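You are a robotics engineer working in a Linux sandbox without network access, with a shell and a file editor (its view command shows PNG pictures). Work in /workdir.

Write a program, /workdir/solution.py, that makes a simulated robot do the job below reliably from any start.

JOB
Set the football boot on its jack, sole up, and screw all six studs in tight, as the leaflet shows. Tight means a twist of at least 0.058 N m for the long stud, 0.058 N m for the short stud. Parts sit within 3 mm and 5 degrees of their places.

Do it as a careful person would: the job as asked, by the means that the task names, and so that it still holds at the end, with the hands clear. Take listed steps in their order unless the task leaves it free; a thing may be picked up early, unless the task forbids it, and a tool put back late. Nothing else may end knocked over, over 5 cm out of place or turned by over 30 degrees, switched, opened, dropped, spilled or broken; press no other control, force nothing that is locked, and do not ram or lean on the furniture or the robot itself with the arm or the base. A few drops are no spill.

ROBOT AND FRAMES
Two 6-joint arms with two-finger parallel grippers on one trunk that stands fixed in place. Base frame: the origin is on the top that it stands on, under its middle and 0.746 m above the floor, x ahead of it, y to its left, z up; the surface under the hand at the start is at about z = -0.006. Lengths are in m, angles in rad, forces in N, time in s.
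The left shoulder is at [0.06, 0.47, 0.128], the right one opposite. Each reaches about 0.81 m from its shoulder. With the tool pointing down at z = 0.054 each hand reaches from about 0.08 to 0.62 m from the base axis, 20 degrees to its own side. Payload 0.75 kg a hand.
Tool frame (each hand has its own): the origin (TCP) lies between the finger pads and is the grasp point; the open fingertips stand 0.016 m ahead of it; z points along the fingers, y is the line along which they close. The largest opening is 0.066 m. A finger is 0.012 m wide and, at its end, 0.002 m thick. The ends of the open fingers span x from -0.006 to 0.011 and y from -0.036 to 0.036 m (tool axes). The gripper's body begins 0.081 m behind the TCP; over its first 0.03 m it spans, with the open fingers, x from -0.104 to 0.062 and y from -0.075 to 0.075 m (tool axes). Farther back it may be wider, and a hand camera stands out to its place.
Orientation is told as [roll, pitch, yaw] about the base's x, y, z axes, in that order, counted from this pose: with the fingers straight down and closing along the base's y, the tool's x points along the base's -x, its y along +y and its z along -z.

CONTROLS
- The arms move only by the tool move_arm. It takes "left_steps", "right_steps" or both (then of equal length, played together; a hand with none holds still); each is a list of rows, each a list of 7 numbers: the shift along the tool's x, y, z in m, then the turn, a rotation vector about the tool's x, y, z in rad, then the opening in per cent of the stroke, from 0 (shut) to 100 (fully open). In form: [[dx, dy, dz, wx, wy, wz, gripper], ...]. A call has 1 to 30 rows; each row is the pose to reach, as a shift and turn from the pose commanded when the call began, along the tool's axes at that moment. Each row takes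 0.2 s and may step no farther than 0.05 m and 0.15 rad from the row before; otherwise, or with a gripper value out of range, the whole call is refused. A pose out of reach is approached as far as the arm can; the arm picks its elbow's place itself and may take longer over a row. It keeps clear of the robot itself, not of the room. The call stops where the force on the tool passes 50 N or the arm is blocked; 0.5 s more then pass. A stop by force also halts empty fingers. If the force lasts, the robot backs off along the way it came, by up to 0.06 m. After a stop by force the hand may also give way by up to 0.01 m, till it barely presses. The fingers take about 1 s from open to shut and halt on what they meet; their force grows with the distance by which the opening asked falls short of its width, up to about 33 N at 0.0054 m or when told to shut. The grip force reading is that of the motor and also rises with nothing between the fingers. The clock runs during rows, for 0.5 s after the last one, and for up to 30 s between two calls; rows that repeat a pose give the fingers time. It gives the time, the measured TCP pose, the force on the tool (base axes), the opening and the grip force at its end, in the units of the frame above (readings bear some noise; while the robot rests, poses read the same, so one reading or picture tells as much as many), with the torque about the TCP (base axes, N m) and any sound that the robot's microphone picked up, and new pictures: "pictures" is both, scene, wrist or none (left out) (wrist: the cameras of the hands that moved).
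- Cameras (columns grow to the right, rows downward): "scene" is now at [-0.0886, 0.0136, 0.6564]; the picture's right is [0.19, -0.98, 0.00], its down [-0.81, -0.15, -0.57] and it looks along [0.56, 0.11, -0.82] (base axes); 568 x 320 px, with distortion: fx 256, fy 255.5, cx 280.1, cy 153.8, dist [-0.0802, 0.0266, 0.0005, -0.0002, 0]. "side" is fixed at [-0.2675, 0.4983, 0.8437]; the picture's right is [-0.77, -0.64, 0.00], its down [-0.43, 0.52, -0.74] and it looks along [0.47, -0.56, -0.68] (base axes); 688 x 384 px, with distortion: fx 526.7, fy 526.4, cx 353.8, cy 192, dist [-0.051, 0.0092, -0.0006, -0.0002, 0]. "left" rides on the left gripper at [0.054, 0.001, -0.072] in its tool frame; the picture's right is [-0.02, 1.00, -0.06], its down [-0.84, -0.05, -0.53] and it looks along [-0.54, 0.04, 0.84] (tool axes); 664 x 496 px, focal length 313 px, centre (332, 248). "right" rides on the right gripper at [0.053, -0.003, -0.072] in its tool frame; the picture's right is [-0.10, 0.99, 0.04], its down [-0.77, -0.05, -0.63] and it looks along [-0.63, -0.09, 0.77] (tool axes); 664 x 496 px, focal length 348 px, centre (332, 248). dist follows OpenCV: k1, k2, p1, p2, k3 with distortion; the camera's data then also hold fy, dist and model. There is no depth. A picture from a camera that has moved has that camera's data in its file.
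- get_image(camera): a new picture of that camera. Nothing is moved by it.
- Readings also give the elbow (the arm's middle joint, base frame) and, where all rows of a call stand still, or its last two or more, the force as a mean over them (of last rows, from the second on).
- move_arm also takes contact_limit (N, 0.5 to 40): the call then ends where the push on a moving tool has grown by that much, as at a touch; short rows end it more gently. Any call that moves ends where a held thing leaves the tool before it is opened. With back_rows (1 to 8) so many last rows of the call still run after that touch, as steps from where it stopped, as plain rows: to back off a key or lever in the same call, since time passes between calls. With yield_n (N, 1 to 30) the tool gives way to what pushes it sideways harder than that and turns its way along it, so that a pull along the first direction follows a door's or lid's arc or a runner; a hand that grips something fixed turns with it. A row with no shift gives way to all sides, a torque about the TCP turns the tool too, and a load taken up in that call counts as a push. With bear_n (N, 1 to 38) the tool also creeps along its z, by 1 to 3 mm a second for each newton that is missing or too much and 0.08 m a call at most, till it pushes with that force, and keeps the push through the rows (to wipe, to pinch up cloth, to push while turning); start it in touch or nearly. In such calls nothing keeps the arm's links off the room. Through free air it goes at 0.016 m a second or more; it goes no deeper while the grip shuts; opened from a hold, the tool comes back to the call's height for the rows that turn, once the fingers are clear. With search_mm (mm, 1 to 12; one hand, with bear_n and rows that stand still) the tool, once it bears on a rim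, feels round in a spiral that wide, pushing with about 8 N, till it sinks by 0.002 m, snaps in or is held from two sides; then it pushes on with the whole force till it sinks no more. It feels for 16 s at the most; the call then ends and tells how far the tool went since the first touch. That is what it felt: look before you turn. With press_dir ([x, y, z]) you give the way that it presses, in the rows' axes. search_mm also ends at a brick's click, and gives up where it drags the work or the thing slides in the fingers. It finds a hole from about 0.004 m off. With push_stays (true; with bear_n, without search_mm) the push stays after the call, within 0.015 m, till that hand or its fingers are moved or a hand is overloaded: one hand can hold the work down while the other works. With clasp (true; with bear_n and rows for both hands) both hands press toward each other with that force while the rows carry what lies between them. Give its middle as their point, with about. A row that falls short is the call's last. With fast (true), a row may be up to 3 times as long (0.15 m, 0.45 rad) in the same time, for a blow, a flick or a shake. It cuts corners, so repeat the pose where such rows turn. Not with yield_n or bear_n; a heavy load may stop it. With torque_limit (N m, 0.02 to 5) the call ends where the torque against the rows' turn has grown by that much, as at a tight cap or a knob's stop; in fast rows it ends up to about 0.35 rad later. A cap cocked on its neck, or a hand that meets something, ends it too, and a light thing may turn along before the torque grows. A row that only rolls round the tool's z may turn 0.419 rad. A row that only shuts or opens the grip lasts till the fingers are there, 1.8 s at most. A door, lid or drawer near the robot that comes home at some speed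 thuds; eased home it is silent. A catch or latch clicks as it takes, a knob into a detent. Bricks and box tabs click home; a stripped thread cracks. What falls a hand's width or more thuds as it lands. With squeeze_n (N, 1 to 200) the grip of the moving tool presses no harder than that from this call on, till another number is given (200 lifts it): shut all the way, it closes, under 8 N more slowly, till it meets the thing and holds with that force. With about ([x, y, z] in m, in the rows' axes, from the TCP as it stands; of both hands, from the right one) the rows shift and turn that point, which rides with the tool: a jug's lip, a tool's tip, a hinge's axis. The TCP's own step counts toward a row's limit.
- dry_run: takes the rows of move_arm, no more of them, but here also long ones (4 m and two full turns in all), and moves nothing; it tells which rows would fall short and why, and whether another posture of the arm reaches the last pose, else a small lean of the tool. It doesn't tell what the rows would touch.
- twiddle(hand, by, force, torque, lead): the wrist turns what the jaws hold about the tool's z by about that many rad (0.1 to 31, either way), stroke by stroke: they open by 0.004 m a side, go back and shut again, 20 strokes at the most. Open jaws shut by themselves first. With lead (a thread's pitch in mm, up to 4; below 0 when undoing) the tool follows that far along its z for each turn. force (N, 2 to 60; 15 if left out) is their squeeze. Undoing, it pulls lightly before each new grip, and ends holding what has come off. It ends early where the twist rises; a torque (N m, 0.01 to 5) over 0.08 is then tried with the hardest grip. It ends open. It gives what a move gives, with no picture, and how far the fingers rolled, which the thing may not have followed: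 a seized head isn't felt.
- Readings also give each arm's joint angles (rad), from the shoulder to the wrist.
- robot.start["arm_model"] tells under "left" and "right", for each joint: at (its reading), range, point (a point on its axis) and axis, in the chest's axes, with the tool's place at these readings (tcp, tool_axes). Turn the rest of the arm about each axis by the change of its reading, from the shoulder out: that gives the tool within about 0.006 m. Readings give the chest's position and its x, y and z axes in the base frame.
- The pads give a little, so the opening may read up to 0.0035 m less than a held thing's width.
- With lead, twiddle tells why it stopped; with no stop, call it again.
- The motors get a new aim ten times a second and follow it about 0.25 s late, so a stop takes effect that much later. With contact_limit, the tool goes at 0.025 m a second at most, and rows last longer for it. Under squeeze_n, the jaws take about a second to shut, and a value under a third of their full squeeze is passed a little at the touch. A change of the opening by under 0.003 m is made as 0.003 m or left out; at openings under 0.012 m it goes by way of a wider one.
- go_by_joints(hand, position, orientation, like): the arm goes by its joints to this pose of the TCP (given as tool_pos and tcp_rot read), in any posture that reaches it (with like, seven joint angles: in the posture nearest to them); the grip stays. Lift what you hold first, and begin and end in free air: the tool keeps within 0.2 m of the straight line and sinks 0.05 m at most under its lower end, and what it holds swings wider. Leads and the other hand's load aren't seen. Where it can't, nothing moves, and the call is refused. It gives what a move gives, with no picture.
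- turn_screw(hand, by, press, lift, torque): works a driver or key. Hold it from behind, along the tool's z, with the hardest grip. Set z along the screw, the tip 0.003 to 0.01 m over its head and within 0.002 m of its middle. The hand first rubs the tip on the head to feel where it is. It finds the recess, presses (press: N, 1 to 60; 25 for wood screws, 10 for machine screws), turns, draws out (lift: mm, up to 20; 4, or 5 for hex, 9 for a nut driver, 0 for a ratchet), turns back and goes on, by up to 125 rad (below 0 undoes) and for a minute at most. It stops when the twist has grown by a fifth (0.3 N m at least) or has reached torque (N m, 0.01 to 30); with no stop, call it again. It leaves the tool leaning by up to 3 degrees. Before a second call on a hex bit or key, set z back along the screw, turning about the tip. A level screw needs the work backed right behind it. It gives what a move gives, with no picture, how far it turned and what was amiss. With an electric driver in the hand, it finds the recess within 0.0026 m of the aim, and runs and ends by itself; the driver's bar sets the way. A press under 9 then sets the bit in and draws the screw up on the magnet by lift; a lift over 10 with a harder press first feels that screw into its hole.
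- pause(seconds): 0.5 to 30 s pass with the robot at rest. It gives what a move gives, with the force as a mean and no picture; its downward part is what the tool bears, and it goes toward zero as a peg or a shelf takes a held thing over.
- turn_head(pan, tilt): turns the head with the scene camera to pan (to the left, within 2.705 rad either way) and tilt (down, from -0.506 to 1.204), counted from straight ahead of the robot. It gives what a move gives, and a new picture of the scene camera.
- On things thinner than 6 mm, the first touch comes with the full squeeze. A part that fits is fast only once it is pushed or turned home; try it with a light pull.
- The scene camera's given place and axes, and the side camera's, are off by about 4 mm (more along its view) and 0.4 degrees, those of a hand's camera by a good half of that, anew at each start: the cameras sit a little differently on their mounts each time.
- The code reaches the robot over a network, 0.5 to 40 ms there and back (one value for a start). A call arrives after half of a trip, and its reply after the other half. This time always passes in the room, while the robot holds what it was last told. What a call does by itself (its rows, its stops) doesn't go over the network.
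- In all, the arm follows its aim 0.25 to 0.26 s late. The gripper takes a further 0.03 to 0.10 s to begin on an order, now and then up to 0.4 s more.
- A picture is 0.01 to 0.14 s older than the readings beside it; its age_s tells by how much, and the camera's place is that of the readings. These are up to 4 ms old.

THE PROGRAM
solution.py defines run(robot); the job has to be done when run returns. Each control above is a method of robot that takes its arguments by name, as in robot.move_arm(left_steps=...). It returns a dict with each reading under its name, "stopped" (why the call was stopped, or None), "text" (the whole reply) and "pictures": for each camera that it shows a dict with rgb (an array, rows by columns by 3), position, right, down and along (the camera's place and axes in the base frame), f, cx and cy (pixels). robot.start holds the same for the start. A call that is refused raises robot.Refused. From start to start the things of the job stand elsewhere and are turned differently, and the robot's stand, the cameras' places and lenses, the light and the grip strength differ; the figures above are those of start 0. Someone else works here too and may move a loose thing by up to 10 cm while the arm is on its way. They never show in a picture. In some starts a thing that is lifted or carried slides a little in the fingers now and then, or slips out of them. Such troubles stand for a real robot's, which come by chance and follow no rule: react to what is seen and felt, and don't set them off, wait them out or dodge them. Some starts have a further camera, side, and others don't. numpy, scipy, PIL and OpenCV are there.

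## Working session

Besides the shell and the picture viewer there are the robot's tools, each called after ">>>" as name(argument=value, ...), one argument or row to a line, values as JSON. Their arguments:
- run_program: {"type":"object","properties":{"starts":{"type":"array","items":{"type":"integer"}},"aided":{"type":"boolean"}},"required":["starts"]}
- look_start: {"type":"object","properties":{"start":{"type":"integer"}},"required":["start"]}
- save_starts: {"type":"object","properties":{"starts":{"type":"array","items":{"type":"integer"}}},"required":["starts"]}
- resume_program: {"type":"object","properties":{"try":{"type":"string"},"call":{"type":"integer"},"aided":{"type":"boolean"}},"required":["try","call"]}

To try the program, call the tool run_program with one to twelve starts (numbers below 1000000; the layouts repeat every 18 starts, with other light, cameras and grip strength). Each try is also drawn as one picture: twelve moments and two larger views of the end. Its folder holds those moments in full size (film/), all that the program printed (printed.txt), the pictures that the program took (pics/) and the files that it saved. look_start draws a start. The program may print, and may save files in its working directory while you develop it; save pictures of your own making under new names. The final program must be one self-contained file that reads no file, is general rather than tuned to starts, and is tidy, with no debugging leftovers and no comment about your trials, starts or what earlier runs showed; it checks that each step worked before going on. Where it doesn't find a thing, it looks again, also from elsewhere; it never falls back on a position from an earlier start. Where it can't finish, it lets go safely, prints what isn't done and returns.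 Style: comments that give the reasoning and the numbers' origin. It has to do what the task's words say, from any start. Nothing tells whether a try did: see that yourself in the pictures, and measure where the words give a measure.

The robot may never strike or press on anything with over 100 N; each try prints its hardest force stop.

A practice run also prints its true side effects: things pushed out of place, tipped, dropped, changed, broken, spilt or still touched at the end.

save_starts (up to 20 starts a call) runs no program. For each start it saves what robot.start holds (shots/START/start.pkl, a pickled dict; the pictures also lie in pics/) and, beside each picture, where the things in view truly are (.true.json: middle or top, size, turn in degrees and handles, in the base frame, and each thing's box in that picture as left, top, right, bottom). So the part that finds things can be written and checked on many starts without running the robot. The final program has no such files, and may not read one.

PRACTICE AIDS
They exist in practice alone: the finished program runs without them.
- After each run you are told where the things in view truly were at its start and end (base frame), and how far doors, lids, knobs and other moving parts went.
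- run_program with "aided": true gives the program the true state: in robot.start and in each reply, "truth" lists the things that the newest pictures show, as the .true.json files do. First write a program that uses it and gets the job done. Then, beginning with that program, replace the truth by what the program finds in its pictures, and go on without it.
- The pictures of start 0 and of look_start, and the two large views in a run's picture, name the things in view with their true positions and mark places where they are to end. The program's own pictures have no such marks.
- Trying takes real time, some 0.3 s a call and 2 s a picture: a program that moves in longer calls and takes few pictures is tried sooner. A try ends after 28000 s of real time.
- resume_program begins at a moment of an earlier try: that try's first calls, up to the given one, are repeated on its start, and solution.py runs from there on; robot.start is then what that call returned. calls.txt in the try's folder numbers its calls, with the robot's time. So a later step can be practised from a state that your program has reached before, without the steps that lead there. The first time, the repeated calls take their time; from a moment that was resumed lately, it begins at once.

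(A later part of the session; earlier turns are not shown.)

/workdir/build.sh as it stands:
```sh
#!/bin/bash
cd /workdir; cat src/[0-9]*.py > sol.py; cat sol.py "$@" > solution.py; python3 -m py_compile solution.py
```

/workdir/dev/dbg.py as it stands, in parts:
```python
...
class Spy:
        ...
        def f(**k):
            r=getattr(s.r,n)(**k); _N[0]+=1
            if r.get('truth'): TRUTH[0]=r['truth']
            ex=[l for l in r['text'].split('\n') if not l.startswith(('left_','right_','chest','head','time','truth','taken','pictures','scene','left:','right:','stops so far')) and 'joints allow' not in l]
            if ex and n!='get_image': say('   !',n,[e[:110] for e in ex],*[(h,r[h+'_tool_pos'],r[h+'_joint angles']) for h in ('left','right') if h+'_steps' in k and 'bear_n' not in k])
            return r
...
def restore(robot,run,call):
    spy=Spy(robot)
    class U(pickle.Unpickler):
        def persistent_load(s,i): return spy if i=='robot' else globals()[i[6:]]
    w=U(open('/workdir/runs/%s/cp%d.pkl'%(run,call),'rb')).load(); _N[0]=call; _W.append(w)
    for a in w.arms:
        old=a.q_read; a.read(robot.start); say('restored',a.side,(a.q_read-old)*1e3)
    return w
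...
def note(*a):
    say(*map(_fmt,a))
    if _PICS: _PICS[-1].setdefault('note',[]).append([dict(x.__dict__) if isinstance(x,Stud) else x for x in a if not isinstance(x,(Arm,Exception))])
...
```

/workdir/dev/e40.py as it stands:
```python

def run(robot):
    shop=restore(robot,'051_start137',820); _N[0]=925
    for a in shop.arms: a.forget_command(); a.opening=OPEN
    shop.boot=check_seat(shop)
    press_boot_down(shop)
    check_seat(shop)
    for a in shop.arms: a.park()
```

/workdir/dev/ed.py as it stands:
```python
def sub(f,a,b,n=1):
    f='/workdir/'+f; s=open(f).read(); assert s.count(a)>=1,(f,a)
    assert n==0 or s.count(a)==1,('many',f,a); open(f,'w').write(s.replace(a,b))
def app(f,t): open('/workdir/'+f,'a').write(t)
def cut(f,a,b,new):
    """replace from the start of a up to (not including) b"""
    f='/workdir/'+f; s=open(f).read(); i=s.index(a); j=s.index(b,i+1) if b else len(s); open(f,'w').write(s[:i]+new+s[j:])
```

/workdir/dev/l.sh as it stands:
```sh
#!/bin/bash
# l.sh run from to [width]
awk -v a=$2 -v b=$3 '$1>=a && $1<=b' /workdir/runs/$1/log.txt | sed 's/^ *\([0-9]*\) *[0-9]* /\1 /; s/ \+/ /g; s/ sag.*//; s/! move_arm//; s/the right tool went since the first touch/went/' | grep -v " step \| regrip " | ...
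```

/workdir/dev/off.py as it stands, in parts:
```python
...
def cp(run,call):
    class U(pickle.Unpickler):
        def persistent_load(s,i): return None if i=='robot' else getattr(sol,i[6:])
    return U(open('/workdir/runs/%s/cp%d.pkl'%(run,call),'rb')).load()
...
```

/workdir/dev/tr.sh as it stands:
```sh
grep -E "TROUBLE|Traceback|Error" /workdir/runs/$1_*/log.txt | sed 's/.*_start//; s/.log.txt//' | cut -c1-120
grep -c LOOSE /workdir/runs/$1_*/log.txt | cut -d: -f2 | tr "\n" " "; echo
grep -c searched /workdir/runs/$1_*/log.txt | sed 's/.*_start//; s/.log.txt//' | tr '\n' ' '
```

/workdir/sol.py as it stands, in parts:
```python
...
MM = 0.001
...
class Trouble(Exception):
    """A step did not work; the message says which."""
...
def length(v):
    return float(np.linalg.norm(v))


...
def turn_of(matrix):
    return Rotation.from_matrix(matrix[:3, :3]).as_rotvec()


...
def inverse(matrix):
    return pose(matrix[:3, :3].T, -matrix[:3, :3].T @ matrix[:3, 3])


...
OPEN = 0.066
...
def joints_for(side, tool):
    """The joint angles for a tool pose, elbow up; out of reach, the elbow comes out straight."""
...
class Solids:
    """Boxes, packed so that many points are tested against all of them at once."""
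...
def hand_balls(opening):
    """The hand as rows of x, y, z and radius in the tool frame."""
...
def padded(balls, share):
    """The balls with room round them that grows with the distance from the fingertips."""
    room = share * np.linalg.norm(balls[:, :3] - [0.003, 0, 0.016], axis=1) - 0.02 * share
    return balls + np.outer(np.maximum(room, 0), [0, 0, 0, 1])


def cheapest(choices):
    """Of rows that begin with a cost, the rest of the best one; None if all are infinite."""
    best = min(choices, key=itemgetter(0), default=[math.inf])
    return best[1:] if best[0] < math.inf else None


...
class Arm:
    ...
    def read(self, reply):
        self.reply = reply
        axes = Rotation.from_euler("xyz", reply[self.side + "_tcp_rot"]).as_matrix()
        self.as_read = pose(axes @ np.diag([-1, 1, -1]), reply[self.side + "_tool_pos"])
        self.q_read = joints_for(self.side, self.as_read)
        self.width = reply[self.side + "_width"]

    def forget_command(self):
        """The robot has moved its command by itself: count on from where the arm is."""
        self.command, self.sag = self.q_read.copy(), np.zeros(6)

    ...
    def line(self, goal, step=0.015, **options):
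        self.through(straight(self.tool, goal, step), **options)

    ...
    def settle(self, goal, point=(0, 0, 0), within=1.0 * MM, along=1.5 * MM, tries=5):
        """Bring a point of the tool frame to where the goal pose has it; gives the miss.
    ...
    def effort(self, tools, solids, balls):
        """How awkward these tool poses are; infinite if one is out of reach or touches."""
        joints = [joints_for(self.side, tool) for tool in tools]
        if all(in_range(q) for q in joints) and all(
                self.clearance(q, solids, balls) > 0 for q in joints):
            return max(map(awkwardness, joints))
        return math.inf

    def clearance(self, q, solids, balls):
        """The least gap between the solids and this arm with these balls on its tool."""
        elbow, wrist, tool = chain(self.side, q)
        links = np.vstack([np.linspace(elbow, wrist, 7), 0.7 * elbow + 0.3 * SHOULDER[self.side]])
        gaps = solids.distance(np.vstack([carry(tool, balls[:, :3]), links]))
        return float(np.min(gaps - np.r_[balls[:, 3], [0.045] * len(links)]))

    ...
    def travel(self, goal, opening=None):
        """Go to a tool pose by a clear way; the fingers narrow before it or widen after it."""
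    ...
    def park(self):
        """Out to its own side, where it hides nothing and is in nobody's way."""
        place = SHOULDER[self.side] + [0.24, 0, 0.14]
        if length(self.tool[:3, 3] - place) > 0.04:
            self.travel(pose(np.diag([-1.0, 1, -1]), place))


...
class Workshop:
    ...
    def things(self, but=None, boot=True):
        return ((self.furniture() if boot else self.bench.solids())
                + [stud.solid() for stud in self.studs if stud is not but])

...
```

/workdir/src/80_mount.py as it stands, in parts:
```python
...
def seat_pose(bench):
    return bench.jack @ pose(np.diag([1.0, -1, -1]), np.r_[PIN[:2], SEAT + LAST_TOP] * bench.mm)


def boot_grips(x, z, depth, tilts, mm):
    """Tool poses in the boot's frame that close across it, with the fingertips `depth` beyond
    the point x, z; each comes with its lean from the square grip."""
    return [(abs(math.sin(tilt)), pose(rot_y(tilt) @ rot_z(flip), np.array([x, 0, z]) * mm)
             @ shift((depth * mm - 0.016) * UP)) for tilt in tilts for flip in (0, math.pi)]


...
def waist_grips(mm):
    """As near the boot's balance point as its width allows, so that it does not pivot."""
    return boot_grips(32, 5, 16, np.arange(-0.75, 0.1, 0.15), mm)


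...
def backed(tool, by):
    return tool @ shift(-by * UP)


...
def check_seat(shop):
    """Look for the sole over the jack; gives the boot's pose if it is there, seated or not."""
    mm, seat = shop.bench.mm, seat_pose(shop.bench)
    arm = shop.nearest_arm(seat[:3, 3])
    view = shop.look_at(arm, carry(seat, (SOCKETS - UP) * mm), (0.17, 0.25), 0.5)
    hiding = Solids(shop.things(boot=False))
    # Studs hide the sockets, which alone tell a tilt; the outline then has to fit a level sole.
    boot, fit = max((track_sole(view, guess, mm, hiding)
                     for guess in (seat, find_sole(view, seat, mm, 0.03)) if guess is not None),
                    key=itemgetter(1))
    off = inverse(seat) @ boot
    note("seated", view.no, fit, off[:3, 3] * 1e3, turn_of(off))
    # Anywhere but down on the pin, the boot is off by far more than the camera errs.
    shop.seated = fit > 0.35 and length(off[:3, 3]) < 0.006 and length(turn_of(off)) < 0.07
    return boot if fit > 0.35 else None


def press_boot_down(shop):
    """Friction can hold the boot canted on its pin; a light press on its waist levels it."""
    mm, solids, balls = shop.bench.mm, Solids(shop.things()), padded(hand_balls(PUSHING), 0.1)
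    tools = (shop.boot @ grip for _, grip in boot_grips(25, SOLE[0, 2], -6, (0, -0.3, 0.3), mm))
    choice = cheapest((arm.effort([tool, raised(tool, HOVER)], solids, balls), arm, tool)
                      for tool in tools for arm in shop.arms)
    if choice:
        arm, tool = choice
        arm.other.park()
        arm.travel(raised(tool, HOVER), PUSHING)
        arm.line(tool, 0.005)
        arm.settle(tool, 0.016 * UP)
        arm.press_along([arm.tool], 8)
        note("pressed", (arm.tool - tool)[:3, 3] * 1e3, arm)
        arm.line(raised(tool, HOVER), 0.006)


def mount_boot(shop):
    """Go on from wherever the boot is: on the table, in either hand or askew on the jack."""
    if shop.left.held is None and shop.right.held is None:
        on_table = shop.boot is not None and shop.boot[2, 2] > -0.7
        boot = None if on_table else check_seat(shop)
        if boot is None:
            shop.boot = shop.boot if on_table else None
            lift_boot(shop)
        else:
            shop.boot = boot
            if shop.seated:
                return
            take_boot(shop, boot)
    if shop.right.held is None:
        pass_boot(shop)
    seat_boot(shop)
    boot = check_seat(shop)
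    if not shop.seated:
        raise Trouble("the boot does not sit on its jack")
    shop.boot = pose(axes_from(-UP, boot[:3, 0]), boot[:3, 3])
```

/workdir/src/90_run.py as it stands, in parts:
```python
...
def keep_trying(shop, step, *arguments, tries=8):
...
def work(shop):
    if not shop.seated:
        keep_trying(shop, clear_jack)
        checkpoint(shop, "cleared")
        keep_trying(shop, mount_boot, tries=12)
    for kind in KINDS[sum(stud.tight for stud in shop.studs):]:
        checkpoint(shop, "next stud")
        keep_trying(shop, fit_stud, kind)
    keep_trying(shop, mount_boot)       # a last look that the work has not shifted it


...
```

```bash
cd /workdir && cat runs/055_*/log.txt
```

```text
 820 1006 restored left [ 743.28 -985.46  534.25  912.43  118.11 1208.22]
 820 1006 restored right [ 0.87  0.43  1.34 -0.05  0.21  0.87]
 927 1009 seated 0 0.617 [ 0.93 -2.49 -0.39] [0.   0.   0.07]
 935 1020 pressed [ 0.28  2.12 -5.07] w6.1 g1 F[ 1.8  4.7 12.5] T[-0.36  0.14 -0.03]  sag[0. 0. 0. 0. 0. 0.]
 939 1024 seated 1 0.728 [-0.08 -2.83  0.37] [0.   0.   0.05]
```

```bash
cd /workdir && python3 - <<'E'
import sys; sys.path.insert(0,'dev')
from ed import *
cut('src/80_mount.py','def press_boot_down(shop):','def mount_boot(shop):','''def square_boot(shop):
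    """Screwing can wedge the boot askew in its cradle; a grip on its waist turns it back."""
    seat, solids = seat_pose(shop.bench), Solids(shop.things(boot=False))
    balls = padded(np.vstack([hand_balls(OPEN), hand_balls(0.052)]), 0.08)
    choice = cheapest((lean + arm.effort([seat @ grip, backed(seat @ grip, 0.05)], solids, balls), arm, grip)
                      for lean, grip in waist_grips(shop.bench.mm) for arm in shop.arms)
    if choice:
        arm, grip = choice
        arm.other.park()
        arm.travel(backed(shop.boot @ grip, 0.05), OPEN)
        arm.settle(backed(shop.boot @ grip, 0.03), within=1.5 * MM, along=5 * MM)
        arm.line(shop.boot @ grip, 0.01)
        arm.settle(shop.boot @ grip, along=3 * MM)
        arm.grip(0, 15)
        note("gripped", (inverse(seat) @ arm.tool @ inverse(grip))[:3, 3] * 1e3, turn_of(inverse(seat) @ arm.tool @ inverse(grip)), arm)
        arm.line(seat @ grip, MM, free=False)
        note("squared", (inverse(seat) @ arm.tool @ inverse(grip))[:3, 3] * 1e3, turn_of(inverse(seat) @ arm.tool @ inverse(grip)), arm)
        arm.grip(OPEN)
        arm.line(backed(arm.tool, 0.05), 0.01)


''')
E
sed -i 's/press_boot_down/square_boot/' dev/e40.py; ./build.sh dev/dbg.py dev/e40.py
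```

```text
(no output)
```

>>> resume_program(
  try="051_start137",
  call=925,
)

```text
start 137: the program ran to its end; ended at 1560 s after 13 calls; force stops 0; side effects: none; picture: runs/056_start137/film.png
truly, at the start (base frame, m): football boot middle [0.359, 0.169, 0.03], turned 176.0 degrees; long stud middle [0.336, -0.126, -0.001], turned 157.0 degrees; long stud middle [0.253, -0.013, 0.008], turned 175.0 degrees; short stud middle [0.357, -0.234, -0.001], turned 121.0 degrees; short stud middle [0.155, 0.024, -0.001], turned 52.0 degrees; short stud middle [0.247, -0.091, 0.008], turned -151.0 degrees; short stud middle [0.106, -0.209, -0.001], turned -177.0 degrees; leaflet middle [0.522, -0.101, 0.124], turned -100.0 degrees
truly, at the end (base frame, m): football boot middle [0.255, -0.023, 0.06], turned -97.0 degrees; long stud middle [0.25, 0.04, 0.105], turned -48.0 degrees; long stud middle [0.283, 0.036, 0.105], turned 172.0 degrees; short stud middle [0.275, -0.04, 0.103], turned -69.0 degrees; short stud middle [0.227, -0.078, 0.103], turned -71.0 degrees; short stud middle [0.236, -0.036, 0.103], turned 107.0 degrees; short stud middle [0.266, -0.083, 0.103], turned -70.0 degrees
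```

```bash
cd /workdir && cat runs/056_*/log.txt
```

```text
 820    3 restored left [ 743.28 -985.46  534.25  912.43  118.11 1208.22]
 820    3 restored right [ 0.87  0.43  1.34 -0.05  0.21  0.87]
 927    6 seated 0 0.608 [ 0.67 -2.24 -0.29] [0.   0.   0.07]
 932   13 gripped [-1.29 -1.78 -2.39] [-0.   -0.01  0.06] w53.4 g12 F[ 0.3  1.9 -0.1] T[ 0.    0.06 -0.04]  sag[ -0. -21.  10.  15. -12.  -2.]
 933   15 squared [-0.74 -0.93 -2.17] [ 0.   -0.    0.01] w53.1 g13 F[0.5 3.3 5.9] T[-0.05 -0.17 -0.45]  sag[ -0. -21.  10.  15. -12.  -2.]
 937   19 seated 1 0.740 [ 0.19 -0.35  0.73] [ 0.    0.   -0.01]
```

```bash
cd /workdir && python3 - <<'E'
import sys; sys.path.insert(0,'dev')
from ed import *
cut('src/80_mount.py','def square_boot(shop):','def mount_boot(shop):','')
sub('src/80_mount.py','length(turn_of(off)) < 0.07','length(turn_of(off)) < 0.1')
s=open('src/80_mount.py').read().rstrip('\n')
open('src/80_mount.py','w').write(s+'''


def square_boot(shop):
    """Look at the boot once more. Screwing can wedge it askew in its cradle, beyond its free
    play of 0.03 rad; a grip on its waist then turns it back."""
    mount_boot(shop)
    seat, solids = seat_pose(shop.bench), Solids(shop.things(boot=False))
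    off = inverse(seat) @ shop.boot
    if abs(off[1, 3]) < 2.5 * MM and length(turn_of(off)) < 0.042:
        return
    balls = padded(np.vstack([hand_balls(OPEN), hand_balls(0.052)]), 0.05)
    choice = cheapest((lean + arm.effort([seat @ grip, backed(seat @ grip, 0.05)], solids, balls), arm, grip)
                      for lean, grip in waist_grips(shop.bench.mm) for arm in shop.arms)
    if choice is None:
        raise Trouble("the boot sits askew, and no hand gets round it")
    arm, grip = choice
    arm.other.park()
    arm.travel(backed(shop.boot @ grip, 0.05), OPEN)
    arm.settle(backed(shop.boot @ grip, 0.03), within=1.5 * MM, along=5 * MM)
    arm.line(shop.boot @ grip, 0.01)
    arm.settle(shop.boot @ grip, along=3 * MM)
    try:
        arm.grip(0, 15)
        arm.line(seat @ grip, MM, free=False)
        note("squared", (inverse(seat) @ arm.tool @ inverse(grip))[:3, 3] * 1e3, turn_of(inverse(seat) @ arm.tool @ inverse(grip)), arm)
    finally:
        arm.grip(OPEN)
        arm.line(backed(arm.tool, 0.05), 0.01)
    mount_boot(shop)

''')
sub('src/90_run.py','    keep_trying(shop, mount_boot)       # a last look that the work has not shifted it\n','    keep_trying(shop, square_boot)\n')
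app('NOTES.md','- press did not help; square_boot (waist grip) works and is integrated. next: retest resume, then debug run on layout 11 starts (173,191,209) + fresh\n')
E
cat > dev/e40.py <<'E'

def run(robot):
    shop=restore(robot,'051_start137',820); _N[0]=925
    for a in shop.arms: a.forget_command(); a.opening=OPEN
    keep_trying(shop,square_boot)
    for a in shop.arms: a.park()
E
./build.sh dev/dbg.py dev/e40.py; cd dev; cat > t69.py <<'E'
from off import *
import glob
for d in sorted(glob.glob('../runs/05[12]_*')):
    run=d.split('/')[-1]; call=max(int(f.split('cp')[-1][:-4]) for f in glob.glob(d+'/cp*.pkl')); shop=cp(run,call)
    seat, solids = seat_pose(shop.bench), Solids(shop.things(boot=False))
    balls = padded(np.vstack([hand_balls(OPEN), hand_balls(0.052)]), 0.05)
    c=sorted((lean + arm.effort([seat @ grip, backed(seat @ grip, 0.05)], solids, balls), arm.side,lean,arm.clearance(joints_for(arm.side,seat@grip),solids,balls)) for lean, grip in waist_grips(shop.bench.mm) for arm in shop.arms)[0]
    print(run[-3:],'%.1f %s %.2f %.3f'%c,end=' | ')
E
python3 t69.py
```

```text
132 0.0 left 0.00 0.005 | 133 0.0 left 0.00 0.005 | 134 0.0 right 0.00 0.002 | 135 0.0 left 0.00 0.050 | 136 0.0 left 0.00 0.003 | 137 0.0 right 0.00 0.001 | 138 0.0 left 0.00 0.004 | 139 0.0 right 0.00 0.002 | 140 0.0 left 0.00 0.004 | 141 0.0 left 0.00 0.005 | 142 0.0 left 0.00 0.004 | 143 0.0 left 0.00 0.004 | 144 0.0 left 0.00 0.005 | 145 0.0 left 0.00 0.005 | 146 0.0 left 0.00 0.004 | 147 0.0 right 0.00 0.001 | 148 0.0 left 0.00 0.003 | 149 0.0 left 0.00 0.005 | 150 0.0 left 0.00 0.005 | 151 0.0 left 0.00 0.005 | 152 0.0 right 0.00 0.002 | 153 0.0 right 0.00 0.001 | 154 0.0 left 0.00 0.006 | 155 0.0 right 0.00 0.001 | 
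```

>>> resume_program(
  try="051_start137",
  call=925,
)

```text
start 137: the program ran to its end; ended at 1560 s after 13 calls; force stops 0; side effects: none; picture: runs/057_start137/film.png
truly, at the start (base frame, m): football boot middle [0.359, 0.169, 0.03], turned 176.0 degrees; long stud middle [0.336, -0.126, -0.001], turned 157.0 degrees; long stud middle [0.253, -0.013, 0.008], turned 175.0 degrees; short stud middle [0.357, -0.234, -0.001], turned 121.0 degrees; short stud middle [0.155, 0.024, -0.001], turned 52.0 degrees; short stud middle [0.247, -0.091, 0.008], turned -151.0 degrees; short stud middle [0.106, -0.209, -0.001], turned -177.0 degrees; leaflet middle [0.522, -0.101, 0.124], turned -100.0 degrees
truly, at the end (base frame, m): football boot middle [0.255, -0.023, 0.06], turned -97.0 degrees; long stud middle [0.25, 0.04, 0.105], turned -48.0 degrees; long stud middle [0.283, 0.036, 0.105], turned 172.0 degrees; short stud middle [0.275, -0.04, 0.103], turned -69.0 degrees; short stud middle [0.227, -0.078, 0.103], turned -71.0 degrees; short stud middle [0.236, -0.036, 0.103], turned 107.0 degrees; short stud middle [0.266, -0.083, 0.103], turned -70.0 degrees
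```

```bash
cd /workdir && cat $(ls -d runs/05*_start137 | tail -1)/log.txt; ./build.sh dev/dbg.py; df -h /workdir | tail -1
```

```text
 820    3 restored left [ 743.28 -985.46  534.25  912.43  118.11 1208.22]
 820    3 restored right [ 0.87  0.43  1.34 -0.05  0.21  0.87]
 927    6 seated 0 0.608 [ 0.67 -2.24 -0.29] [0.   0.   0.07]
 933   14 squared [-0.74 -0.93 -2.17] [ 0.   -0.    0.01] w53.1 g13 F[0.5 3.3 5.9] T[-0.05 -0.17 -0.45]  sag[ -0. -21.  10.  15. -12.  -2.]
 937   18 seated 1 0.733 [ 0.2  -0.51  0.64] [ 0.    0.   -0.01]
/dev/vda        252G   16G   66G  20% /
```

```bash
cd /workdir && python3 - <<'E'
import sys; sys.path.insert(0,'dev')
from ed import *
sub('src/80_mount.py','''    choice = cheapest((lean + arm.effort([seat @ grip, backed(seat @ grip, 0.05)], solids, balls), arm, grip)
                      for lean, grip in waist_grips(shop.bench.mm) for arm in shop.arms)
''','''    grips = boot_grips(22, 5, 16, (0, -0.2, 0.2), shop.bench.mm)       # midway between the studs
    choice = cheapest((lean + arm.effort([seat @ grip, backed(seat @ grip, 0.05)], solids, balls),
                       arm, grip) for lean, grip in grips for arm in shop.arms)
''')
E
./build.sh dev/dbg.py dev/e40.py
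```

```text
(no output)
```

>>> resume_program(
  try="051_start137",
  call=925,
)

```text
start 137: the program ran to its end; ended at 1565 s after 18 calls; force stops 0; side effects: none; picture: runs/058_start137/film.png
truly, at the start (base frame, m): football boot middle [0.359, 0.169, 0.03], turned 176.0 degrees; long stud middle [0.336, -0.126, -0.001], turned 157.0 degrees; long stud middle [0.253, -0.013, 0.008], turned 175.0 degrees; short stud middle [0.357, -0.234, -0.001], turned 121.0 degrees; short stud middle [0.155, 0.024, -0.001], turned 52.0 degrees; short stud middle [0.247, -0.091, 0.008], turned -151.0 degrees; short stud middle [0.106, -0.209, -0.001], turned -177.0 degrees; leaflet middle [0.522, -0.101, 0.124], turned -100.0 degrees
truly, at the end (base frame, m): football boot middle [0.255, -0.023, 0.06], turned -97.0 degrees; long stud middle [0.25, 0.04, 0.105], turned -47.0 degrees; long stud middle [0.283, 0.036, 0.105], turned 172.0 degrees; short stud middle [0.275, -0.04, 0.103], turned -69.0 degrees; short stud middle [0.227, -0.078, 0.102], turned -71.0 degrees; short stud middle [0.236, -0.035, 0.103], turned 107.0 degrees; short stud middle [0.266, -0.083, 0.102], turned -70.0 degrees
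```

```bash
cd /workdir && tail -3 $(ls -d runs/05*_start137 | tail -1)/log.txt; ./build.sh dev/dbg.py
```

```text
 927    7 seated 0 0.623 [ 0.78 -2.24 -0.23] [0.   0.   0.07]
 937   16 squared [ 0.3  -1.93  1.37] [0.01 0.   0.01] w51.2 g13 F[ 5.1 12.7 -0.4] T[-0.04 -0.1  -0.32]  sag[  3. -25.   5.  14. -10.  -3.]
 941   20 seated 1 0.728 [ 0.04 -0.55  0.35] [ 0.    0.   -0.01]
```

>>> run_program(
  starts=[156,157,158,159,160,161,162,163,164,173,191,209],
)

```text
start 156: the program ran to its end; ended at 1497 s after 945 calls; force stops 0; side effects: none; picture: runs/059_start156/film.png
truly, at the start (base frame, m): football boot middle [0.208, 0.14, 0.034], turned -138.0 degrees; long stud middle [0.213, -0.081, 0.002], turned 7.0 degrees; long stud middle [0.369, -0.038, 0.002], turned 11.0 degrees; short stud middle [0.281, -0.045, 0.011], turned -5.0 degrees; short stud middle [0.27, 0.007, 0.011], turned 159.0 degrees; short stud middle [0.38, -0.176, 0.002], turned -93.0 degrees; short stud middle [0.188, -0.14, 0.002], turned -96.0 degrees; leaflet middle [0.529, 0.081, 0.127], turned -71.0 degrees
truly, at the end (base frame, m): football boot middle [0.264, -0.015, 0.064], turned -83.0 degrees; long stud middle [0.277, 0.05, 0.109], turned 165.0 degrees; long stud middle [0.243, 0.046, 0.109], turned 162.0 degrees; short stud middle [0.288, -0.027, 0.107], turned 22.0 degrees; short stud middle [0.25, -0.076, 0.107], turned 110.0 degrees; short stud middle [0.29, -0.071, 0.107], turned -71.0 degrees; short stud middle [0.248, -0.032, 0.107], turned -20.0 degrees
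Done: the boot sits on its jack and all six studs are tight.

start 157: the program ran to its end; ended at 1409 s after 900 calls; force stops 0; side effects: none; picture: runs/059_start157/film.png
truly, at the start (base frame, m): football boot middle [0.363, 0.158, 0.034], turned -167.0 degrees; long stud middle [0.28, 0.068, 0.002], turned -93.0 degrees; long stud middle [0.175, 0.052, 0.002], turned -126.0 degrees; short stud middle [0.333, -0.101, 0.002], turned 142.0 degrees; short stud middle [0.117, -0.195, 0.002], turned -161.0 degrees; short stud middle [0.396, -0.045, 0.002], turned -58.0 degrees; short stud middle [0.388, 0.037, 0.002], turned -30.0 degrees; leaflet middle [0.537, -0.117, 0.128], turned -99.0 degrees
truly, at the end (base frame, m): football boot middle [0.254, -0.033, 0.065], turned -106.0 degrees; long stud middle [0.259, 0.031, 0.11], turned 11.0 degrees; long stud middle [0.291, 0.022, 0.11], turned -91.0 degrees; short stud middle [0.233, -0.043, 0.108], turned -60.0 degrees; short stud middle [0.256, -0.095, 0.107], turned 138.0 degrees; short stud middle [0.218, -0.084, 0.107], turned -153.0 degrees; short stud middle [0.271, -0.054, 0.108], turned -75.0 degrees
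Done: the boot sits on its jack and all six studs are tight.

start 158: the program ran to its end; ended at 1477 s after 908 calls; force stops 0; side effects: none; picture: runs/059_start158/film.png
truly, at the start (base frame, m): football boot middle [0.236, 0.244, 0.035], turned 175.0 degrees; long stud middle [0.315, -0.022, 0.003], turned 5.0 degrees; long stud middle [0.193, -0.117, 0.003], turned 5.0 degrees; short stud middle [0.254, -0.109, 0.003], turned -33.0 degrees; short stud middle [0.373, -0.169, 0.003], turned -127.0 degrees; short stud middle [0.176, -0.021, 0.003], turned -71.0 degrees; short stud middle [0.272, 0.099, 0.003], turned 52.0 degrees; leaflet middle [0.524, -0.055, 0.128], turned -95.0 degrees
truly, at the end (base frame, m): football boot middle [0.239, -0.001, 0.066], turned -97.0 degrees; long stud middle [0.234, 0.065, 0.113], turned 117.0 degrees; long stud middle [0.267, 0.061, 0.113], turned 109.0 degrees; short stud middle [0.25, -0.063, 0.11], turned -107.0 degrees; short stud middle [0.209, -0.058, 0.11], turned 146.0 degrees; short stud middle [0.259, -0.019, 0.11], turned 164.0 degrees; short stud middle [0.218, -0.014, 0.11], turned 102.0 degrees
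Done: the boot sits on its jack and all six studs are tight.

start 159: the program ran to its end; ended at 1414 s after 873 calls; force stops 0; side effects: none; picture: runs/059_start159/film.png
truly, at the start (base frame, m): football boot middle [0.155, 0.234, 0.038], turned -175.0 degrees; long stud middle [0.184, -0.168, 0.006], turned -51.0 degrees; long stud middle [0.414, -0.069, 0.006], turned 37.0 degrees; short stud middle [0.228, -0.29, 0.006], turned 100.0 degrees; short stud middle [0.269, 0.0, 0.016], turned -180.0 degrees; short stud middle [0.336, 0.09, 0.006], turned -157.0 degrees; short stud middle [0.221, -0.112, 0.006], turned 48.0 degrees; leaflet middle [0.532, 0.055, 0.131], turned -84.0 degrees
truly, at the end (base frame, m): football boot middle [0.247, 0.025, 0.069], turned -83.0 degrees; long stud middle [0.227, 0.086, 0.115], turned 122.0 degrees; long stud middle [0.26, 0.09, 0.115], turned 113.0 degrees; short stud middle [0.231, 0.007, 0.113], turned 73.0 degrees; short stud middle [0.272, 0.012, 0.113], turned -60.0 degrees; short stud middle [0.233, -0.038, 0.112], turned 49.0 degrees; short stud middle [0.274, -0.033, 0.113], turned 68.0 degrees
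Done: the boot sits on its jack and all six studs are tight.

start 160: the program ran to its end; ended at 1368 s after 861 calls; force stops 0; side effects: none; picture: runs/059_start160/film.png
truly, at the start (base frame, m): football boot middle [0.265, 0.266, 0.036], turned -132.0 degrees; long stud middle [0.223, 0.044, 0.005], turned -34.0 degrees; long stud middle [0.171, -0.087, 0.005], turned 53.0 degrees; short stud middle [0.434, -0.137, 0.005], turned -119.0 degrees; short stud middle [0.276, 0.085, 0.014], turned 164.0 degrees; short stud middle [0.421, 0.127, 0.005], turned -69.0 degrees; short stud middle [0.33, -0.224, 0.005], turned 38.0 degrees; leaflet middle [0.605, 0.098, 0.13], turned -87.0 degrees
truly, at the end (base frame, m): football boot middle [0.291, 0.079, 0.066], turned -88.0 degrees; long stud middle [0.309, 0.142, 0.111], turned -69.0 degrees; long stud middle [0.276, 0.141, 0.111], turned -3.0 degrees; short stud middle [0.312, 0.021, 0.108], turned -125.0 degrees; short stud middle [0.313, 0.065, 0.109], turned 0.0 degrees; short stud middle [0.274, 0.063, 0.109], turned 128.0 degrees; short stud middle [0.272, 0.02, 0.108], turned 121.0 degrees
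Done: the boot sits on its jack and all six studs are tight.

start 161: the program ran to its end; ended at 1347 s after 841 calls; force stops 0; side effects: none; picture: runs/059_start161/film.png
truly, at the start (base frame, m): football boot middle [0.173, 0.209, 0.033], turned -134.0 degrees; long stud middle [0.094, -0.102, 0.001], turned 89.0 degrees; long stud middle [0.127, -0.245, 0.001], turned -179.0 degrees; short stud middle [0.372, 0.034, 0.001], turned 112.0 degrees; short stud middle [0.091, -0.159, 0.001], turned -101.0 degrees; short stud middle [0.163, 0.009, 0.001], turned 109.0 degrees; short stud middle [0.161, -0.268, 0.001], turned -127.0 degrees
truly, at the end (base frame, m): football boot middle [0.242, 0.015, 0.064], turned -100.0 degrees; long stud middle [0.24, 0.081, 0.11], turned -7.0 degrees; long stud middle [0.274, 0.075, 0.11], turned 53.0 degrees; short stud middle [0.262, -0.004, 0.108], turned 179.0 degrees; short stud middle [0.251, -0.047, 0.108], turned 74.0 degrees; short stud middle [0.222, 0.003, 0.108], turned -169.0 degrees; short stud middle [0.211, -0.041, 0.107], turned -11.0 degrees
Done: the boot sits on its jack and all six studs are tight.

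start 162: the program ran to its end; ended at 1463 s after 933 calls; force stops 0; side effects: none; picture: runs/059_start162/film.png
truly, at the start (base frame, m): football boot middle [0.278, 0.179, 0.034], turned -162.0 degrees; long stud middle [0.246, -0.271, 0.002], turned -180.0 degrees; long stud middle [0.353, -0.266, 0.002], turned 103.0 degrees; short stud middle [0.303, 0.022, 0.011], turned 146.0 degrees; short stud middle [0.208, -0.091, 0.002], turned 4.0 degrees; short stud middle [0.328, -0.31, 0.002], turned -128.0 degrees; leaflet middle [0.494, -0.037, 0.127], turned -77.0 degrees
truly, at the end (base frame, m): football boot middle [0.263, -0.015, 0.065], turned -78.0 degrees; long stud middle [0.237, 0.045, 0.112], turned -90.0 degrees; long stud middle [0.27, 0.052, 0.112], turned -21.0 degrees; short stud middle [0.295, -0.07, 0.109], turned 75.0 degrees; short stud middle [0.254, -0.079, 0.109], turned -85.0 degrees; short stud middle [0.248, -0.034, 0.109], turned -42.0 degrees; short stud middle [0.289, -0.026, 0.109], turned -37.0 degrees
Done: the boot sits on its jack and all six studs are tight.

start 163: the program ran to its end; ended at 1303 s after 828 calls; force stops 0; side effects: none; picture: runs/059_start163/film.png
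truly, at the start (base frame, m): football boot middle [0.365, 0.205, 0.028], turned 166.0 degrees; long stud middle [0.23, -0.144, -0.003], turned 159.0 degrees; long stud middle [0.444, 0.109, -0.003], turned 175.0 degrees; short stud middle [0.306, 0.017, 0.007], turned 74.0 degrees; short stud middle [0.21, -0.217, -0.003], turned 19.0 degrees; short stud middle [0.223, -0.004, -0.003], turned -59.0 degrees; short stud middle [0.475, 0.043, -0.003], turned 160.0 degrees; leaflet middle [0.605, 0.039, 0.123], turned -91.0 degrees
truly, at the end (base frame, m): football boot middle [0.327, 0.041, 0.058], turned -92.0 degrees; long stud middle [0.317, 0.102, 0.102], turned -148.0 degrees; long stud middle [0.35, 0.101, 0.102], turned 65.0 degrees; short stud middle [0.348, 0.026, 0.099], turned 62.0 degrees; short stud middle [0.344, -0.017, 0.099], turned -43.0 degrees; short stud middle [0.305, -0.016, 0.099], turned 180.0 degrees; short stud middle [0.31, 0.027, 0.099], turned -163.0 degrees
Done: the boot sits on its jack and all six studs are tight.

start 164: the program ran to its end; ended at 1283 s after 802 calls; force stops 0; side effects: none; picture: runs/059_start164/film.png
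truly, at the start (base frame, m): football boot middle [0.244, 0.239, 0.035], turned 150.0 degrees; long stud middle [0.143, 0.042, 0.003], turned 59.0 degrees; long stud middle [0.261, -0.28, 0.003], turned 76.0 degrees; short stud middle [0.107, -0.066, 0.003], turned -162.0 degrees; short stud middle [0.322, -0.028, 0.003], turned 168.0 degrees; short stud middle [0.294, -0.166, 0.003], turned 3.0 degrees; short stud middle [0.144, -0.25, 0.003], turned 143.0 degrees; leaflet middle [0.486, -0.096, 0.128], turned -107.0 degrees
truly, at the end (base frame, m): football boot middle [0.246, 0.003, 0.065], turned -105.0 degrees; long stud middle [0.249, 0.067, 0.11], turned -130.0 degrees; long stud middle [0.281, 0.059, 0.11], turned -146.0 degrees; short stud middle [0.263, -0.017, 0.108], turned 77.0 degrees; short stud middle [0.21, -0.048, 0.108], turned 6.0 degrees; short stud middle [0.224, -0.007, 0.108], turned -145.0 degrees; short stud middle [0.249, -0.058, 0.108], turned -19.0 degrees
Done: the boot sits on its jack and all six studs are tight.

start 173: the program ran to its end; ended at 1293 s after 787 calls; force stops 0; side effects: none; picture: runs/059_start173/film.png
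truly, at the start (base frame, m): football boot middle [0.359, 0.169, 0.03], turned 176.0 degrees; long stud middle [0.336, -0.126, -0.001], turned 157.0 degrees; long stud middle [0.253, -0.013, 0.008], turned 175.0 degrees; short stud middle [0.357, -0.234, -0.001], turned 121.0 degrees; short stud middle [0.155, 0.024, -0.001], turned 52.0 degrees; short stud middle [0.247, -0.091, 0.008], turned -151.0 degrees; short stud middle [0.106, -0.209, -0.001], turned -177.0 degrees; leaflet middle [0.522, -0.101, 0.124], turned -100.0 degrees
truly, at the end (base frame, m): football boot middle [0.254, -0.022, 0.06], turned -99.0 degrees; long stud middle [0.284, 0.036, 0.105], turned -22.0 degrees; long stud middle [0.252, 0.041, 0.105], turned -31.0 degrees; short stud middle [0.273, -0.04, 0.102], turned -66.0 degrees; short stud middle [0.224, -0.076, 0.102], turned -120.0 degrees; short stud middle [0.234, -0.034, 0.102], turned 13.0 degrees; short stud middle [0.263, -0.082, 0.102], turned 35.0 degrees
Done: the boot sits on its jack and all six studs are tight.

start 191: the program ran to its end; ended at 1373 s after 861 calls; force stops 0; side effects: none; picture: runs/059_start191/film.png
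truly, at the start (base frame, m): football boot middle [0.359, 0.169, 0.03], turned 176.0 degrees; long stud middle [0.336, -0.126, -0.001], turned 157.0 degrees; long stud middle [0.253, -0.013, 0.008], turned 175.0 degrees; short stud middle [0.357, -0.234, -0.001], turned 121.0 degrees; short stud middle [0.155, 0.024, -0.001], turned 52.0 degrees; short stud middle [0.247, -0.091, 0.008], turned -151.0 degrees; short stud middle [0.106, -0.209, -0.001], turned -177.0 degrees; leaflet middle [0.522, -0.101, 0.124], turned -100.0 degrees
truly, at the end (base frame, m): football boot middle [0.254, -0.022, 0.06], turned -99.0 degrees; long stud middle [0.284, 0.036, 0.105], turned -81.0 degrees; long stud middle [0.252, 0.041, 0.105], turned -116.0 degrees; short stud middle [0.263, -0.082, 0.102], turned 52.0 degrees; short stud middle [0.224, -0.076, 0.102], turned -54.0 degrees; short stud middle [0.234, -0.034, 0.102], turned -94.0 degrees; short stud middle [0.273, -0.04, 0.102], turned -79.0 degrees
Done: the boot sits on its jack and all six studs are tight.

start 209: the program ran to its end; ended at 1527 s after 889 calls; force stops 0; side effects: none; picture: runs/059_start209/film.png
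truly, at the start (base frame, m): football boot middle [0.359, 0.169, 0.03], turned 176.0 degrees; long stud middle [0.336, -0.126, -0.001], turned 157.0 degrees; long stud middle [0.253, -0.013, 0.008], turned 175.0 degrees; short stud middle [0.357, -0.234, -0.001], turned 121.0 degrees; short stud middle [0.155, 0.024, -0.001], turned 52.0 degrees; short stud middle [0.247, -0.091, 0.008], turned -151.0 degrees; short stud middle [0.106, -0.209, -0.001], turned -177.0 degrees; leaflet middle [0.522, -0.101, 0.124], turned -100.0 degrees
truly, at the end (base frame, m): football boot middle [0.254, -0.022, 0.06], turned -99.0 degrees; long stud middle [0.284, 0.036, 0.105], turned -20.0 degrees; long stud middle [0.252, 0.041, 0.105], turned -56.0 degrees; short stud middle [0.263, -0.082, 0.102], turned 81.0 degrees; short stud middle [0.234, -0.034, 0.102], turned -62.0 degrees; short stud middle [0.224, -0.076, 0.102], turned -53.0 degrees; short stud middle [0.273, -0.04, 0.102], turned -107.0 degrees
Done: the boot sits on its jack and all six studs are tight.
```

```bash
cd /workdir; bash dev/tr.sh 059; echo; grep -c squared runs/059_*/log.txt | cut -d: -f2 | tr '\n' ' '; echo; for d in runs/052_* runs/059_*; do echo -n "${d##*start} turns "; grep TIGHT $d/log.txt | awk '{printf "%.1f ",$6}'; echo -n " twist "; grep -E "readings|TIGHT" $d/log.txt | awk '/readings/{t=$4} /TIGHT/{printf "%.2f ",t}'; echo -n " gap "; grep -E "standing|TIGHT" $d/log.txt | sed 's/.*gap/gap/' | awk '/^gap/{t=$2} /TIGHT/{printf "%.1f ",t}'; echo; done; cat dev/final.py
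```

```text
156: 559  958 TROUBLE the right arm was stopped in row 5 (right hand): the held thing left the tool; the commanded pose 
156: 564  964 TROUBLE the short stud does not stand in its socket
157: 262  522 TROUBLE a short stud no longer lies as it was seen
160: 748 1232 TROUBLE the long stud sits badly in the fingers
162:  73  186 TROUBLE a short stud no longer lies as it was seen
209: 176  436 TROUBLE the left arm was stopped in row 8 (left hand): the held thing left the tool; the commanded pose is
209: 192  464 TROUBLE the left arm was stopped in row 10 (left hand): the held thing left the tool; the commanded pose i
209: 215  526 TROUBLE the sole of the lifted boot is not to be seen
209: 219  537 TROUBLE the sole of the lifted boot is not to be seen
209: 223  551 TROUBLE the sole of the lifted boot is not to be seen
209: 227  563 TROUBLE the sole of the lifted boot is not to be seen
209: 231  576 TROUBLE the sole of the lifted boot is not to be seen
2 1 1 0 2 0 1 0 0 0 0 0 
156:1 157:1 158:1 159:2 160:2 161:1 162:1 163:4 164:1 173:1 191:1 209:1 
0 0 0 0 0 0 0 0 0 0 0 0 
144 turns 6.7 6.7 6.7 6.6 6.7 6.7  twist 0.20 0.27 0.26 0.25 0.17 0.22  gap -0.7 0.8 0.1 -0.8 -0.2 -0.1 
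145 turns 6.0 6.0 6.0 6.0 6.0 6.0  twist 0.30 0.29 0.28 0.29 0.34 0.30  gap 0.7 -0.5 -0.3 -0.6 -0.1 0.7 
146 turns 5.9 5.9 5.9 5.9 5.9 5.8  twist 0.22 0.28 0.23 0.26 0.24 0.22  gap -0.0 0.6 0.2 -0.7 1.1 0.5 
147 turns 5.7 5.7 5.7 5.7 5.7 5.7  twist 0.31 0.30 0.32 0.28 0.30 0.31  gap -0.1 -0.1 -0.2 -0.3 -0.1 -0.1 
148 turns 4.7 4.7 4.7 4.7 4.7 4.7  twist 0.33 0.28 0.30 0.36 0.27 0.33  gap 0.5 -0.3 -0.2 0.7 0.6 0.3 
149 turns 4.8 4.8 4.8 4.8 4.8 4.8  twist 0.22 0.20 0.19 0.23 0.18 0.18  gap -0.1 -0.3 -0.4 -0.3 0.7 0.2 
150 turns 5.6 5.6 5.6 5.6 5.6 5.6  twist 0.30 0.35 0.36 0.29 0.35 0.33  gap -0.3 0.5 -0.1 -0.1 -0.1 0.4 
151 turns 6.7 6.7 7.2 6.6 6.7 6.7  twist 0.24 0.16 0.20 0.21 0.19 0.17  gap 0.8 -0.2 -0.8 -0.7 0.2 0.6 
152 turns 6.1 6.1 6.1 6.2 6.1 6.1  twist 0.21 0.23 0.25 0.20 0.19 0.18  gap -0.3 -0.5 -0.2 0.7 -0.2 0.4 
153 turns 6.6 6.5 6.6 6.5 6.6 6.6  twist 0.28 0.31 0.26 0.28 0.25 0.17  gap -0.7 0.8 -0.4 -0.8 0.2 -0.1 
154 turns 5.1 5.1 5.2 5.2 5.1 5.2  twist 0.23 0.21 0.15 0.14 0.19 0.21  gap -0.1 0.4 -0.2 -0.3 0.3 0.4 
155 turns 4.7 4.7 4.7 4.7 4.7 4.7  twist 0.18 0.19 0.17 0.20 0.15 0.18  gap -0.4 -0.6 0.3 -0.4 0.3 0.3 
156 turns 5.2 5.2 5.2 5.2 5.2 5.2  twist 0.20 0.21 0.17 0.22 0.20 0.20  gap -0.3 -0.2 -0.7 -0.4 -0.1 0.0 
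157 turns 6.0 6.1 6.0 5.6 6.1 6.0  twist 0.30 0.29 0.28 0.29 0.29 0.27  gap 0.0 -0.0 -0.0 -0.0 0.8 1.4 
158 turns 6.2 6.2 6.2 6.2 6.2 6.2  twist 0.28 0.35 0.29 0.36 0.36 0.39  gap -0.6 -0.6 0.7 -0.7 0.1 0.0 
159 turns 5.3 5.3 5.3 5.3 5.3 5.3  twist 0.35 0.33 0.28 0.29 0.35 0.38  gap -0.5 0.1 0.9 -0.3 0.0 0.2 
160 turns 5.1 5.1 5.1 5.1 5.2 5.1  twist 0.32 0.34 0.30 0.35 0.34 0.33  gap -0.4 0.5 0.1 -0.5 0.3 0.6 
161 turns 6.6 6.6 6.6 6.6 6.6 6.6  twist 0.26 0.26 0.19 0.20 0.24 0.18  gap 0.0 0.1 -0.3 0.7 0.4 0.4 
162 turns 6.7 6.7 6.7 6.7 6.7 6.7  twist 0.16 0.19 0.15 0.18 0.20 0.18  gap 0.4 -0.4 -0.5 -0.5 0.2 0.1 
163 turns 6.0 5.9 6.0 6.0 6.0 6.0  twist 0.29 0.24 0.29 0.28 0.28 0.22  gap -0.1 0.6 -0.4 -0.1 0.2 -0.2 
164 turns 5.9 5.9 5.9 5.9 5.9 5.9  twist 0.29 0.25 0.29 0.27 0.19 0.21  gap 0.3 0.1 -0.6 -0.2 1.0 0.3 
173 turns 4.7 4.7 4.7 4.7 4.7 4.6  twist 0.26 0.21 0.26 0.27 0.17 0.21  gap -0.3 -0.1 0.4 0.1 0.3 0.2 
191 turns 4.7 4.7 4.7 4.7 4.7 4.7  twist 0.21 0.25 0.23 0.22 0.22 0.23  gap -0.3 -0.5 0.7 -0.4 0.5 0.5 
209 turns 4.7 4.7 4.7 4.7 4.7 4.7  twist 0.23 0.23 0.24 0.22 0.15 0.21  gap -0.1 -0.3 0.5 -0.1 0.3 0.2 
"""Build the final solution.py: src without the dev-only lines; report unused names."""
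import ast,glob,re
s=''.join(open(f).read() for f in sorted(glob.glob('/workdir/src/[0-9]*.py')))
s=''.join(l for l in s.splitlines(True) if not re.match(r'\s*(note|checkpoint)\(',l)).rstrip()+'\n'
tree=ast.parse(s); open('/workdir/solution.py','w').write(s)
loads={n.id for n in ast.walk(tree) if isinstance(n,ast.Name) and isinstance(n.ctx,ast.Load)}|{n.attr for n in ast.walk(tree) if isinstance(n,ast.Attribute) and isinstance(n.ctx,ast.Load)}
for f in ast.walk(tree):
    if isinstance(f,(ast.FunctionDef,ast.ClassDef)) and f.name not in loads and f.name not in('run','__init__'): print('unused def',f.name)
    if isinstance(f,ast.Attribute) and isinstance(f.ctx,ast.Store) and f.attr not in loads: print('unused attr',f.attr)
    if isinstance(f,ast.alias) and (f.asname or f.name) not in loads: print('unused import',f.name)
    if isinstance(f,ast.FunctionDef):
        names=[n for n in ast.walk(f) if isinstance(n,ast.Name)]; used={n.id for n in names if isinstance(n.ctx,ast.Load)}
        for x in ({n.id for n in names}|{a.arg for a in f.args.args})-used-{'_'}: print('unused local',f.name,x)
for n in tree.body:
    if isinstance(n,ast.Assign):
        for x in ast.walk(n.targets[0]):
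            if isinstance(x,ast.Name) and x.id not in loads: print('unused global',x.id)
print('lines',s.count('\n'),'longest',max(map(len,s.splitlines())),'.no' in re.findall(r'\.no\b',s),re.findall(r'truth|open\(|tboot',s))
```

```bash
cd /workdir && bash dev/l.sh 059_start209 160 245 150; cat dev/stud.sh dev/t62.py; bash dev/stud.sh 059_start157 4 | cut -c1-110 | tail -42; cd dev; python3 t62.py 059_start209 204 206 215 219 223 227 231 235
```

```text
167 inspect 45 short 1.757 [ 121.28 -285.36 -3.11] est y179 t89 | truth None 0.685
167 checkpoint 167 cleared
170 boot 0.951 0.005 [0. 0. 1.]
172 boot close 0.862 [-0. 0.12 0. ] [0. 0. 1.]
175 grasped w24.5 g33 F[ 4.8 -4.6 5.3] T[0.3 0.23 0.03]
176  ['stopped in row 8 (left hand): the held thing left the tool; the commanded pose is now the measured one'] ('left', [0.383, 0.1717, 0.1193], [0.7
176 TROUBLE the left arm was stopped in row 8 (left hand): the held thing left the tool; the commanded pose is now the measured one
181 seated 48 0.079 [-4.91 -6.64 -3.27] [0. 0. 0.01]
185 boot 0.961 0.003 [0. 0. 1.]
187 boot close 0.867 [-0.01 -0.01 0. ] [0. 0. 1.]
190 grasped w24.5 g33 F[ 3.7 -3.7 2.1] T[ 0.09 -0.13 -0.06]
192  ['stopped in row 10 (left hand): the held thing left the tool; the commanded pose is now the measured one'] ('left', [0.283, 0.1502, 0.132], [0.8
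192 TROUBLE the left arm was stopped in row 10 (left hand): the held thing left the tool; the commanded pose is now the measured one
197 seated 52 0.065 [-1.39 -4.42 1.69] [0. 0. 0.02]
201 boot 0.934 0.011 [-0.05 -1. 0.08]
204 boot close 0.931 [ 6.33 -2.29 20.2 ] [ 0.24 -0.97 0. ]
209 grasped w55.5 g33 F[ 1.3 -4.1 0.3] T[-0.01 0.01 0.05]
215 TROUBLE the sole of the lifted boot is not to be seen
219 TROUBLE the sole of the lifted boot is not to be seen
223 TROUBLE the sole of the lifted boot is not to be seen
227 TROUBLE the sole of the lifted boot is not to be seen
231 TROUBLE the sole of the lifted boot is not to be seen
235 passing [ 58.07 -55.61 -6.71] [-0.01 -0.09 1.41] 0.499
238 nearer 0.477 [ 88.19 105.77 188.8 ]
245 held 0.398 [ 0.14 -0.56 -0.75] [-0.01 0. 0. ]
#!/bin/bash
# stud.sh run n [lines]: log of the n-th started stud
awk -v k=$2 '/checkpoint.*started/{n++} n==k' /workdir/runs/$1/log.txt | grep -v "socket\|   !" | cut -c10-170 | sed 's/ \+/ /g; s/ sag.*//' | awk '{if($1=="step") printf "%s/%d ",$3,$4*100; else print "\n"$0}' | grep -v '^$' | head -${3:-40}
from off import *
w,V,S=load(sys.argv[1])
ks=[v.no for v in V if v.call in map(int,sys.argv[2:])]
ims=[]
for k in ks:
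    im=cv2.resize(V[k].rgb[...,::-1],(332,248)); cv2.putText(im,'%d v%d %s'%(V[k].call,k,V[k].arm and V[k].arm.side),(3,14),0,.5,(0,255,255)); ims.append(im)
tile(ims,4)
 checkpoint 539 started
 standing 72 0.663 0.591 [-0.27 0.35 10.29] gap 4.931 0.012 est y67 t0 | truth None
 regrip [ 0.36 -0.13 -0.83] w14.0 g9 F[1.5 2.2 0.9] T[ 0.09 -0.07 0.09]
 regrip [-0.25 0.07 0.05] w14.0 g8 F[-0.6 -4.5 -0.2] T[ 0.11 -0.06 0.09]
 regrip [0.35 0.37 0.56] w13.9 g9 F[-1.6 -6.6 0.1] T[ 0.17 -0.01 0.1 ]
 regrip [-0.07 0.66 0.84] w14.3 g8 F[-0.5 -0.8 -0.2] T[ 0.12 -0.07 0.03]
 regrip [0.03 1.36 0.36] w14.2 g6 F[2.2 7. 0.2] T[-0.06 -0.02 0.08]
 regrip [-0.4 0.06 1.1 ] w14.6 g8 F[ 0.6 -1.3 1. ] T[-0.17 -0.04 0.02]
 regrip [-1. 0.86 0.82] w13.9 g18 F[-0.6 -0.4 -0.1] T[-0.15 -0.11 0.04]
13.8/10 13.8/10 13.8/14 13.8/9 13.8/9 13.8/12 13.8/10 13.8/13 13.8/12 13.8/12 13.8/10 13.8/15 13.8/11 13.8/12 
 regrip [ 0.14 -0.54 -2.46] w13.6 g20 F[-1. -0.7 -0.4] T[ 0.13 -0.02 -0.07]
13.5/18 13.5/22 13.5/14 13.5/18 13.5/27 13.5/30 13.5/28 13.5/30 13.5/28 13.5/27 13.5/26 13.5/28 13.5/35 13.5/3
 readings 0.293 0.238 0.121 5.610
 standing 74 0.567 0.658 [-0.34 -0.1 5.34] gap -0.016 -0.015 est y89 t0 | truth None
 TIGHT short 2 5.610
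 checkpoint 649 next stud
 plan left 4 slant 55.000
 pick 76 left long 1.112 [ 0.54 -0.03 0.66] [ 1.12 3.26 -26.73] 1.184 est y179 t89 | truth None
 gripped [0.16 0.53 0.04] 0.015
 in hand 77 0.464 0.513 [-0.09 0.27 1.86] est y-45 t0 | truth None
 so 0.464 0.473 [-0.04 0.27 -0. ] [ 0. -0. -0.02]
 down [0.34 0.55 0.11] [-0.88 -0.75 2.11] w15.0 g33 F[1.6 2.4 6.2] T[ 0.14 0.07 -0.07]
 in hand 78 0.510 0.507 [0.25 0.25 0.1 ] est y-51 t1 | truth None
 so 0.510 0.506 [0.23 0.24 0.01] [ 0. -0. 0.12]
 caught? [-0.26 0.09 0.91] [-0.19 -0.02 -0.92] [-0.37 -0.25 -0.9 ] w15.0 g33 F[-7. 9.4 4.5] T[0.03 0.05 0.13]
 push 4.000 0.598 [ 0.6 -1.06 -1.9 ] w15.0 g33 F[-7.4 11.8 -1. ] T[-0.05 -0.11 -0.01]
 push 5.500 0.746 [ 0.77 -1.52 -2.8 ] w15.0 g33 F[-8.1 13.9 0.5] T[ 0.05 -0.13 0.05]
 push 7.000 1.333 [ 1.37 -2.3 -2.8 ] w15.0 g33 F[-1.3 9.6 3.7] T[ 0.15 0.19 -0.25]
 push 8.500 1.822 [ 1.84 -3.14 -4.2 ] w15.0 g33 F[-9. 17.9 2.7] T[-0.07 -0.06 -0.02]
```

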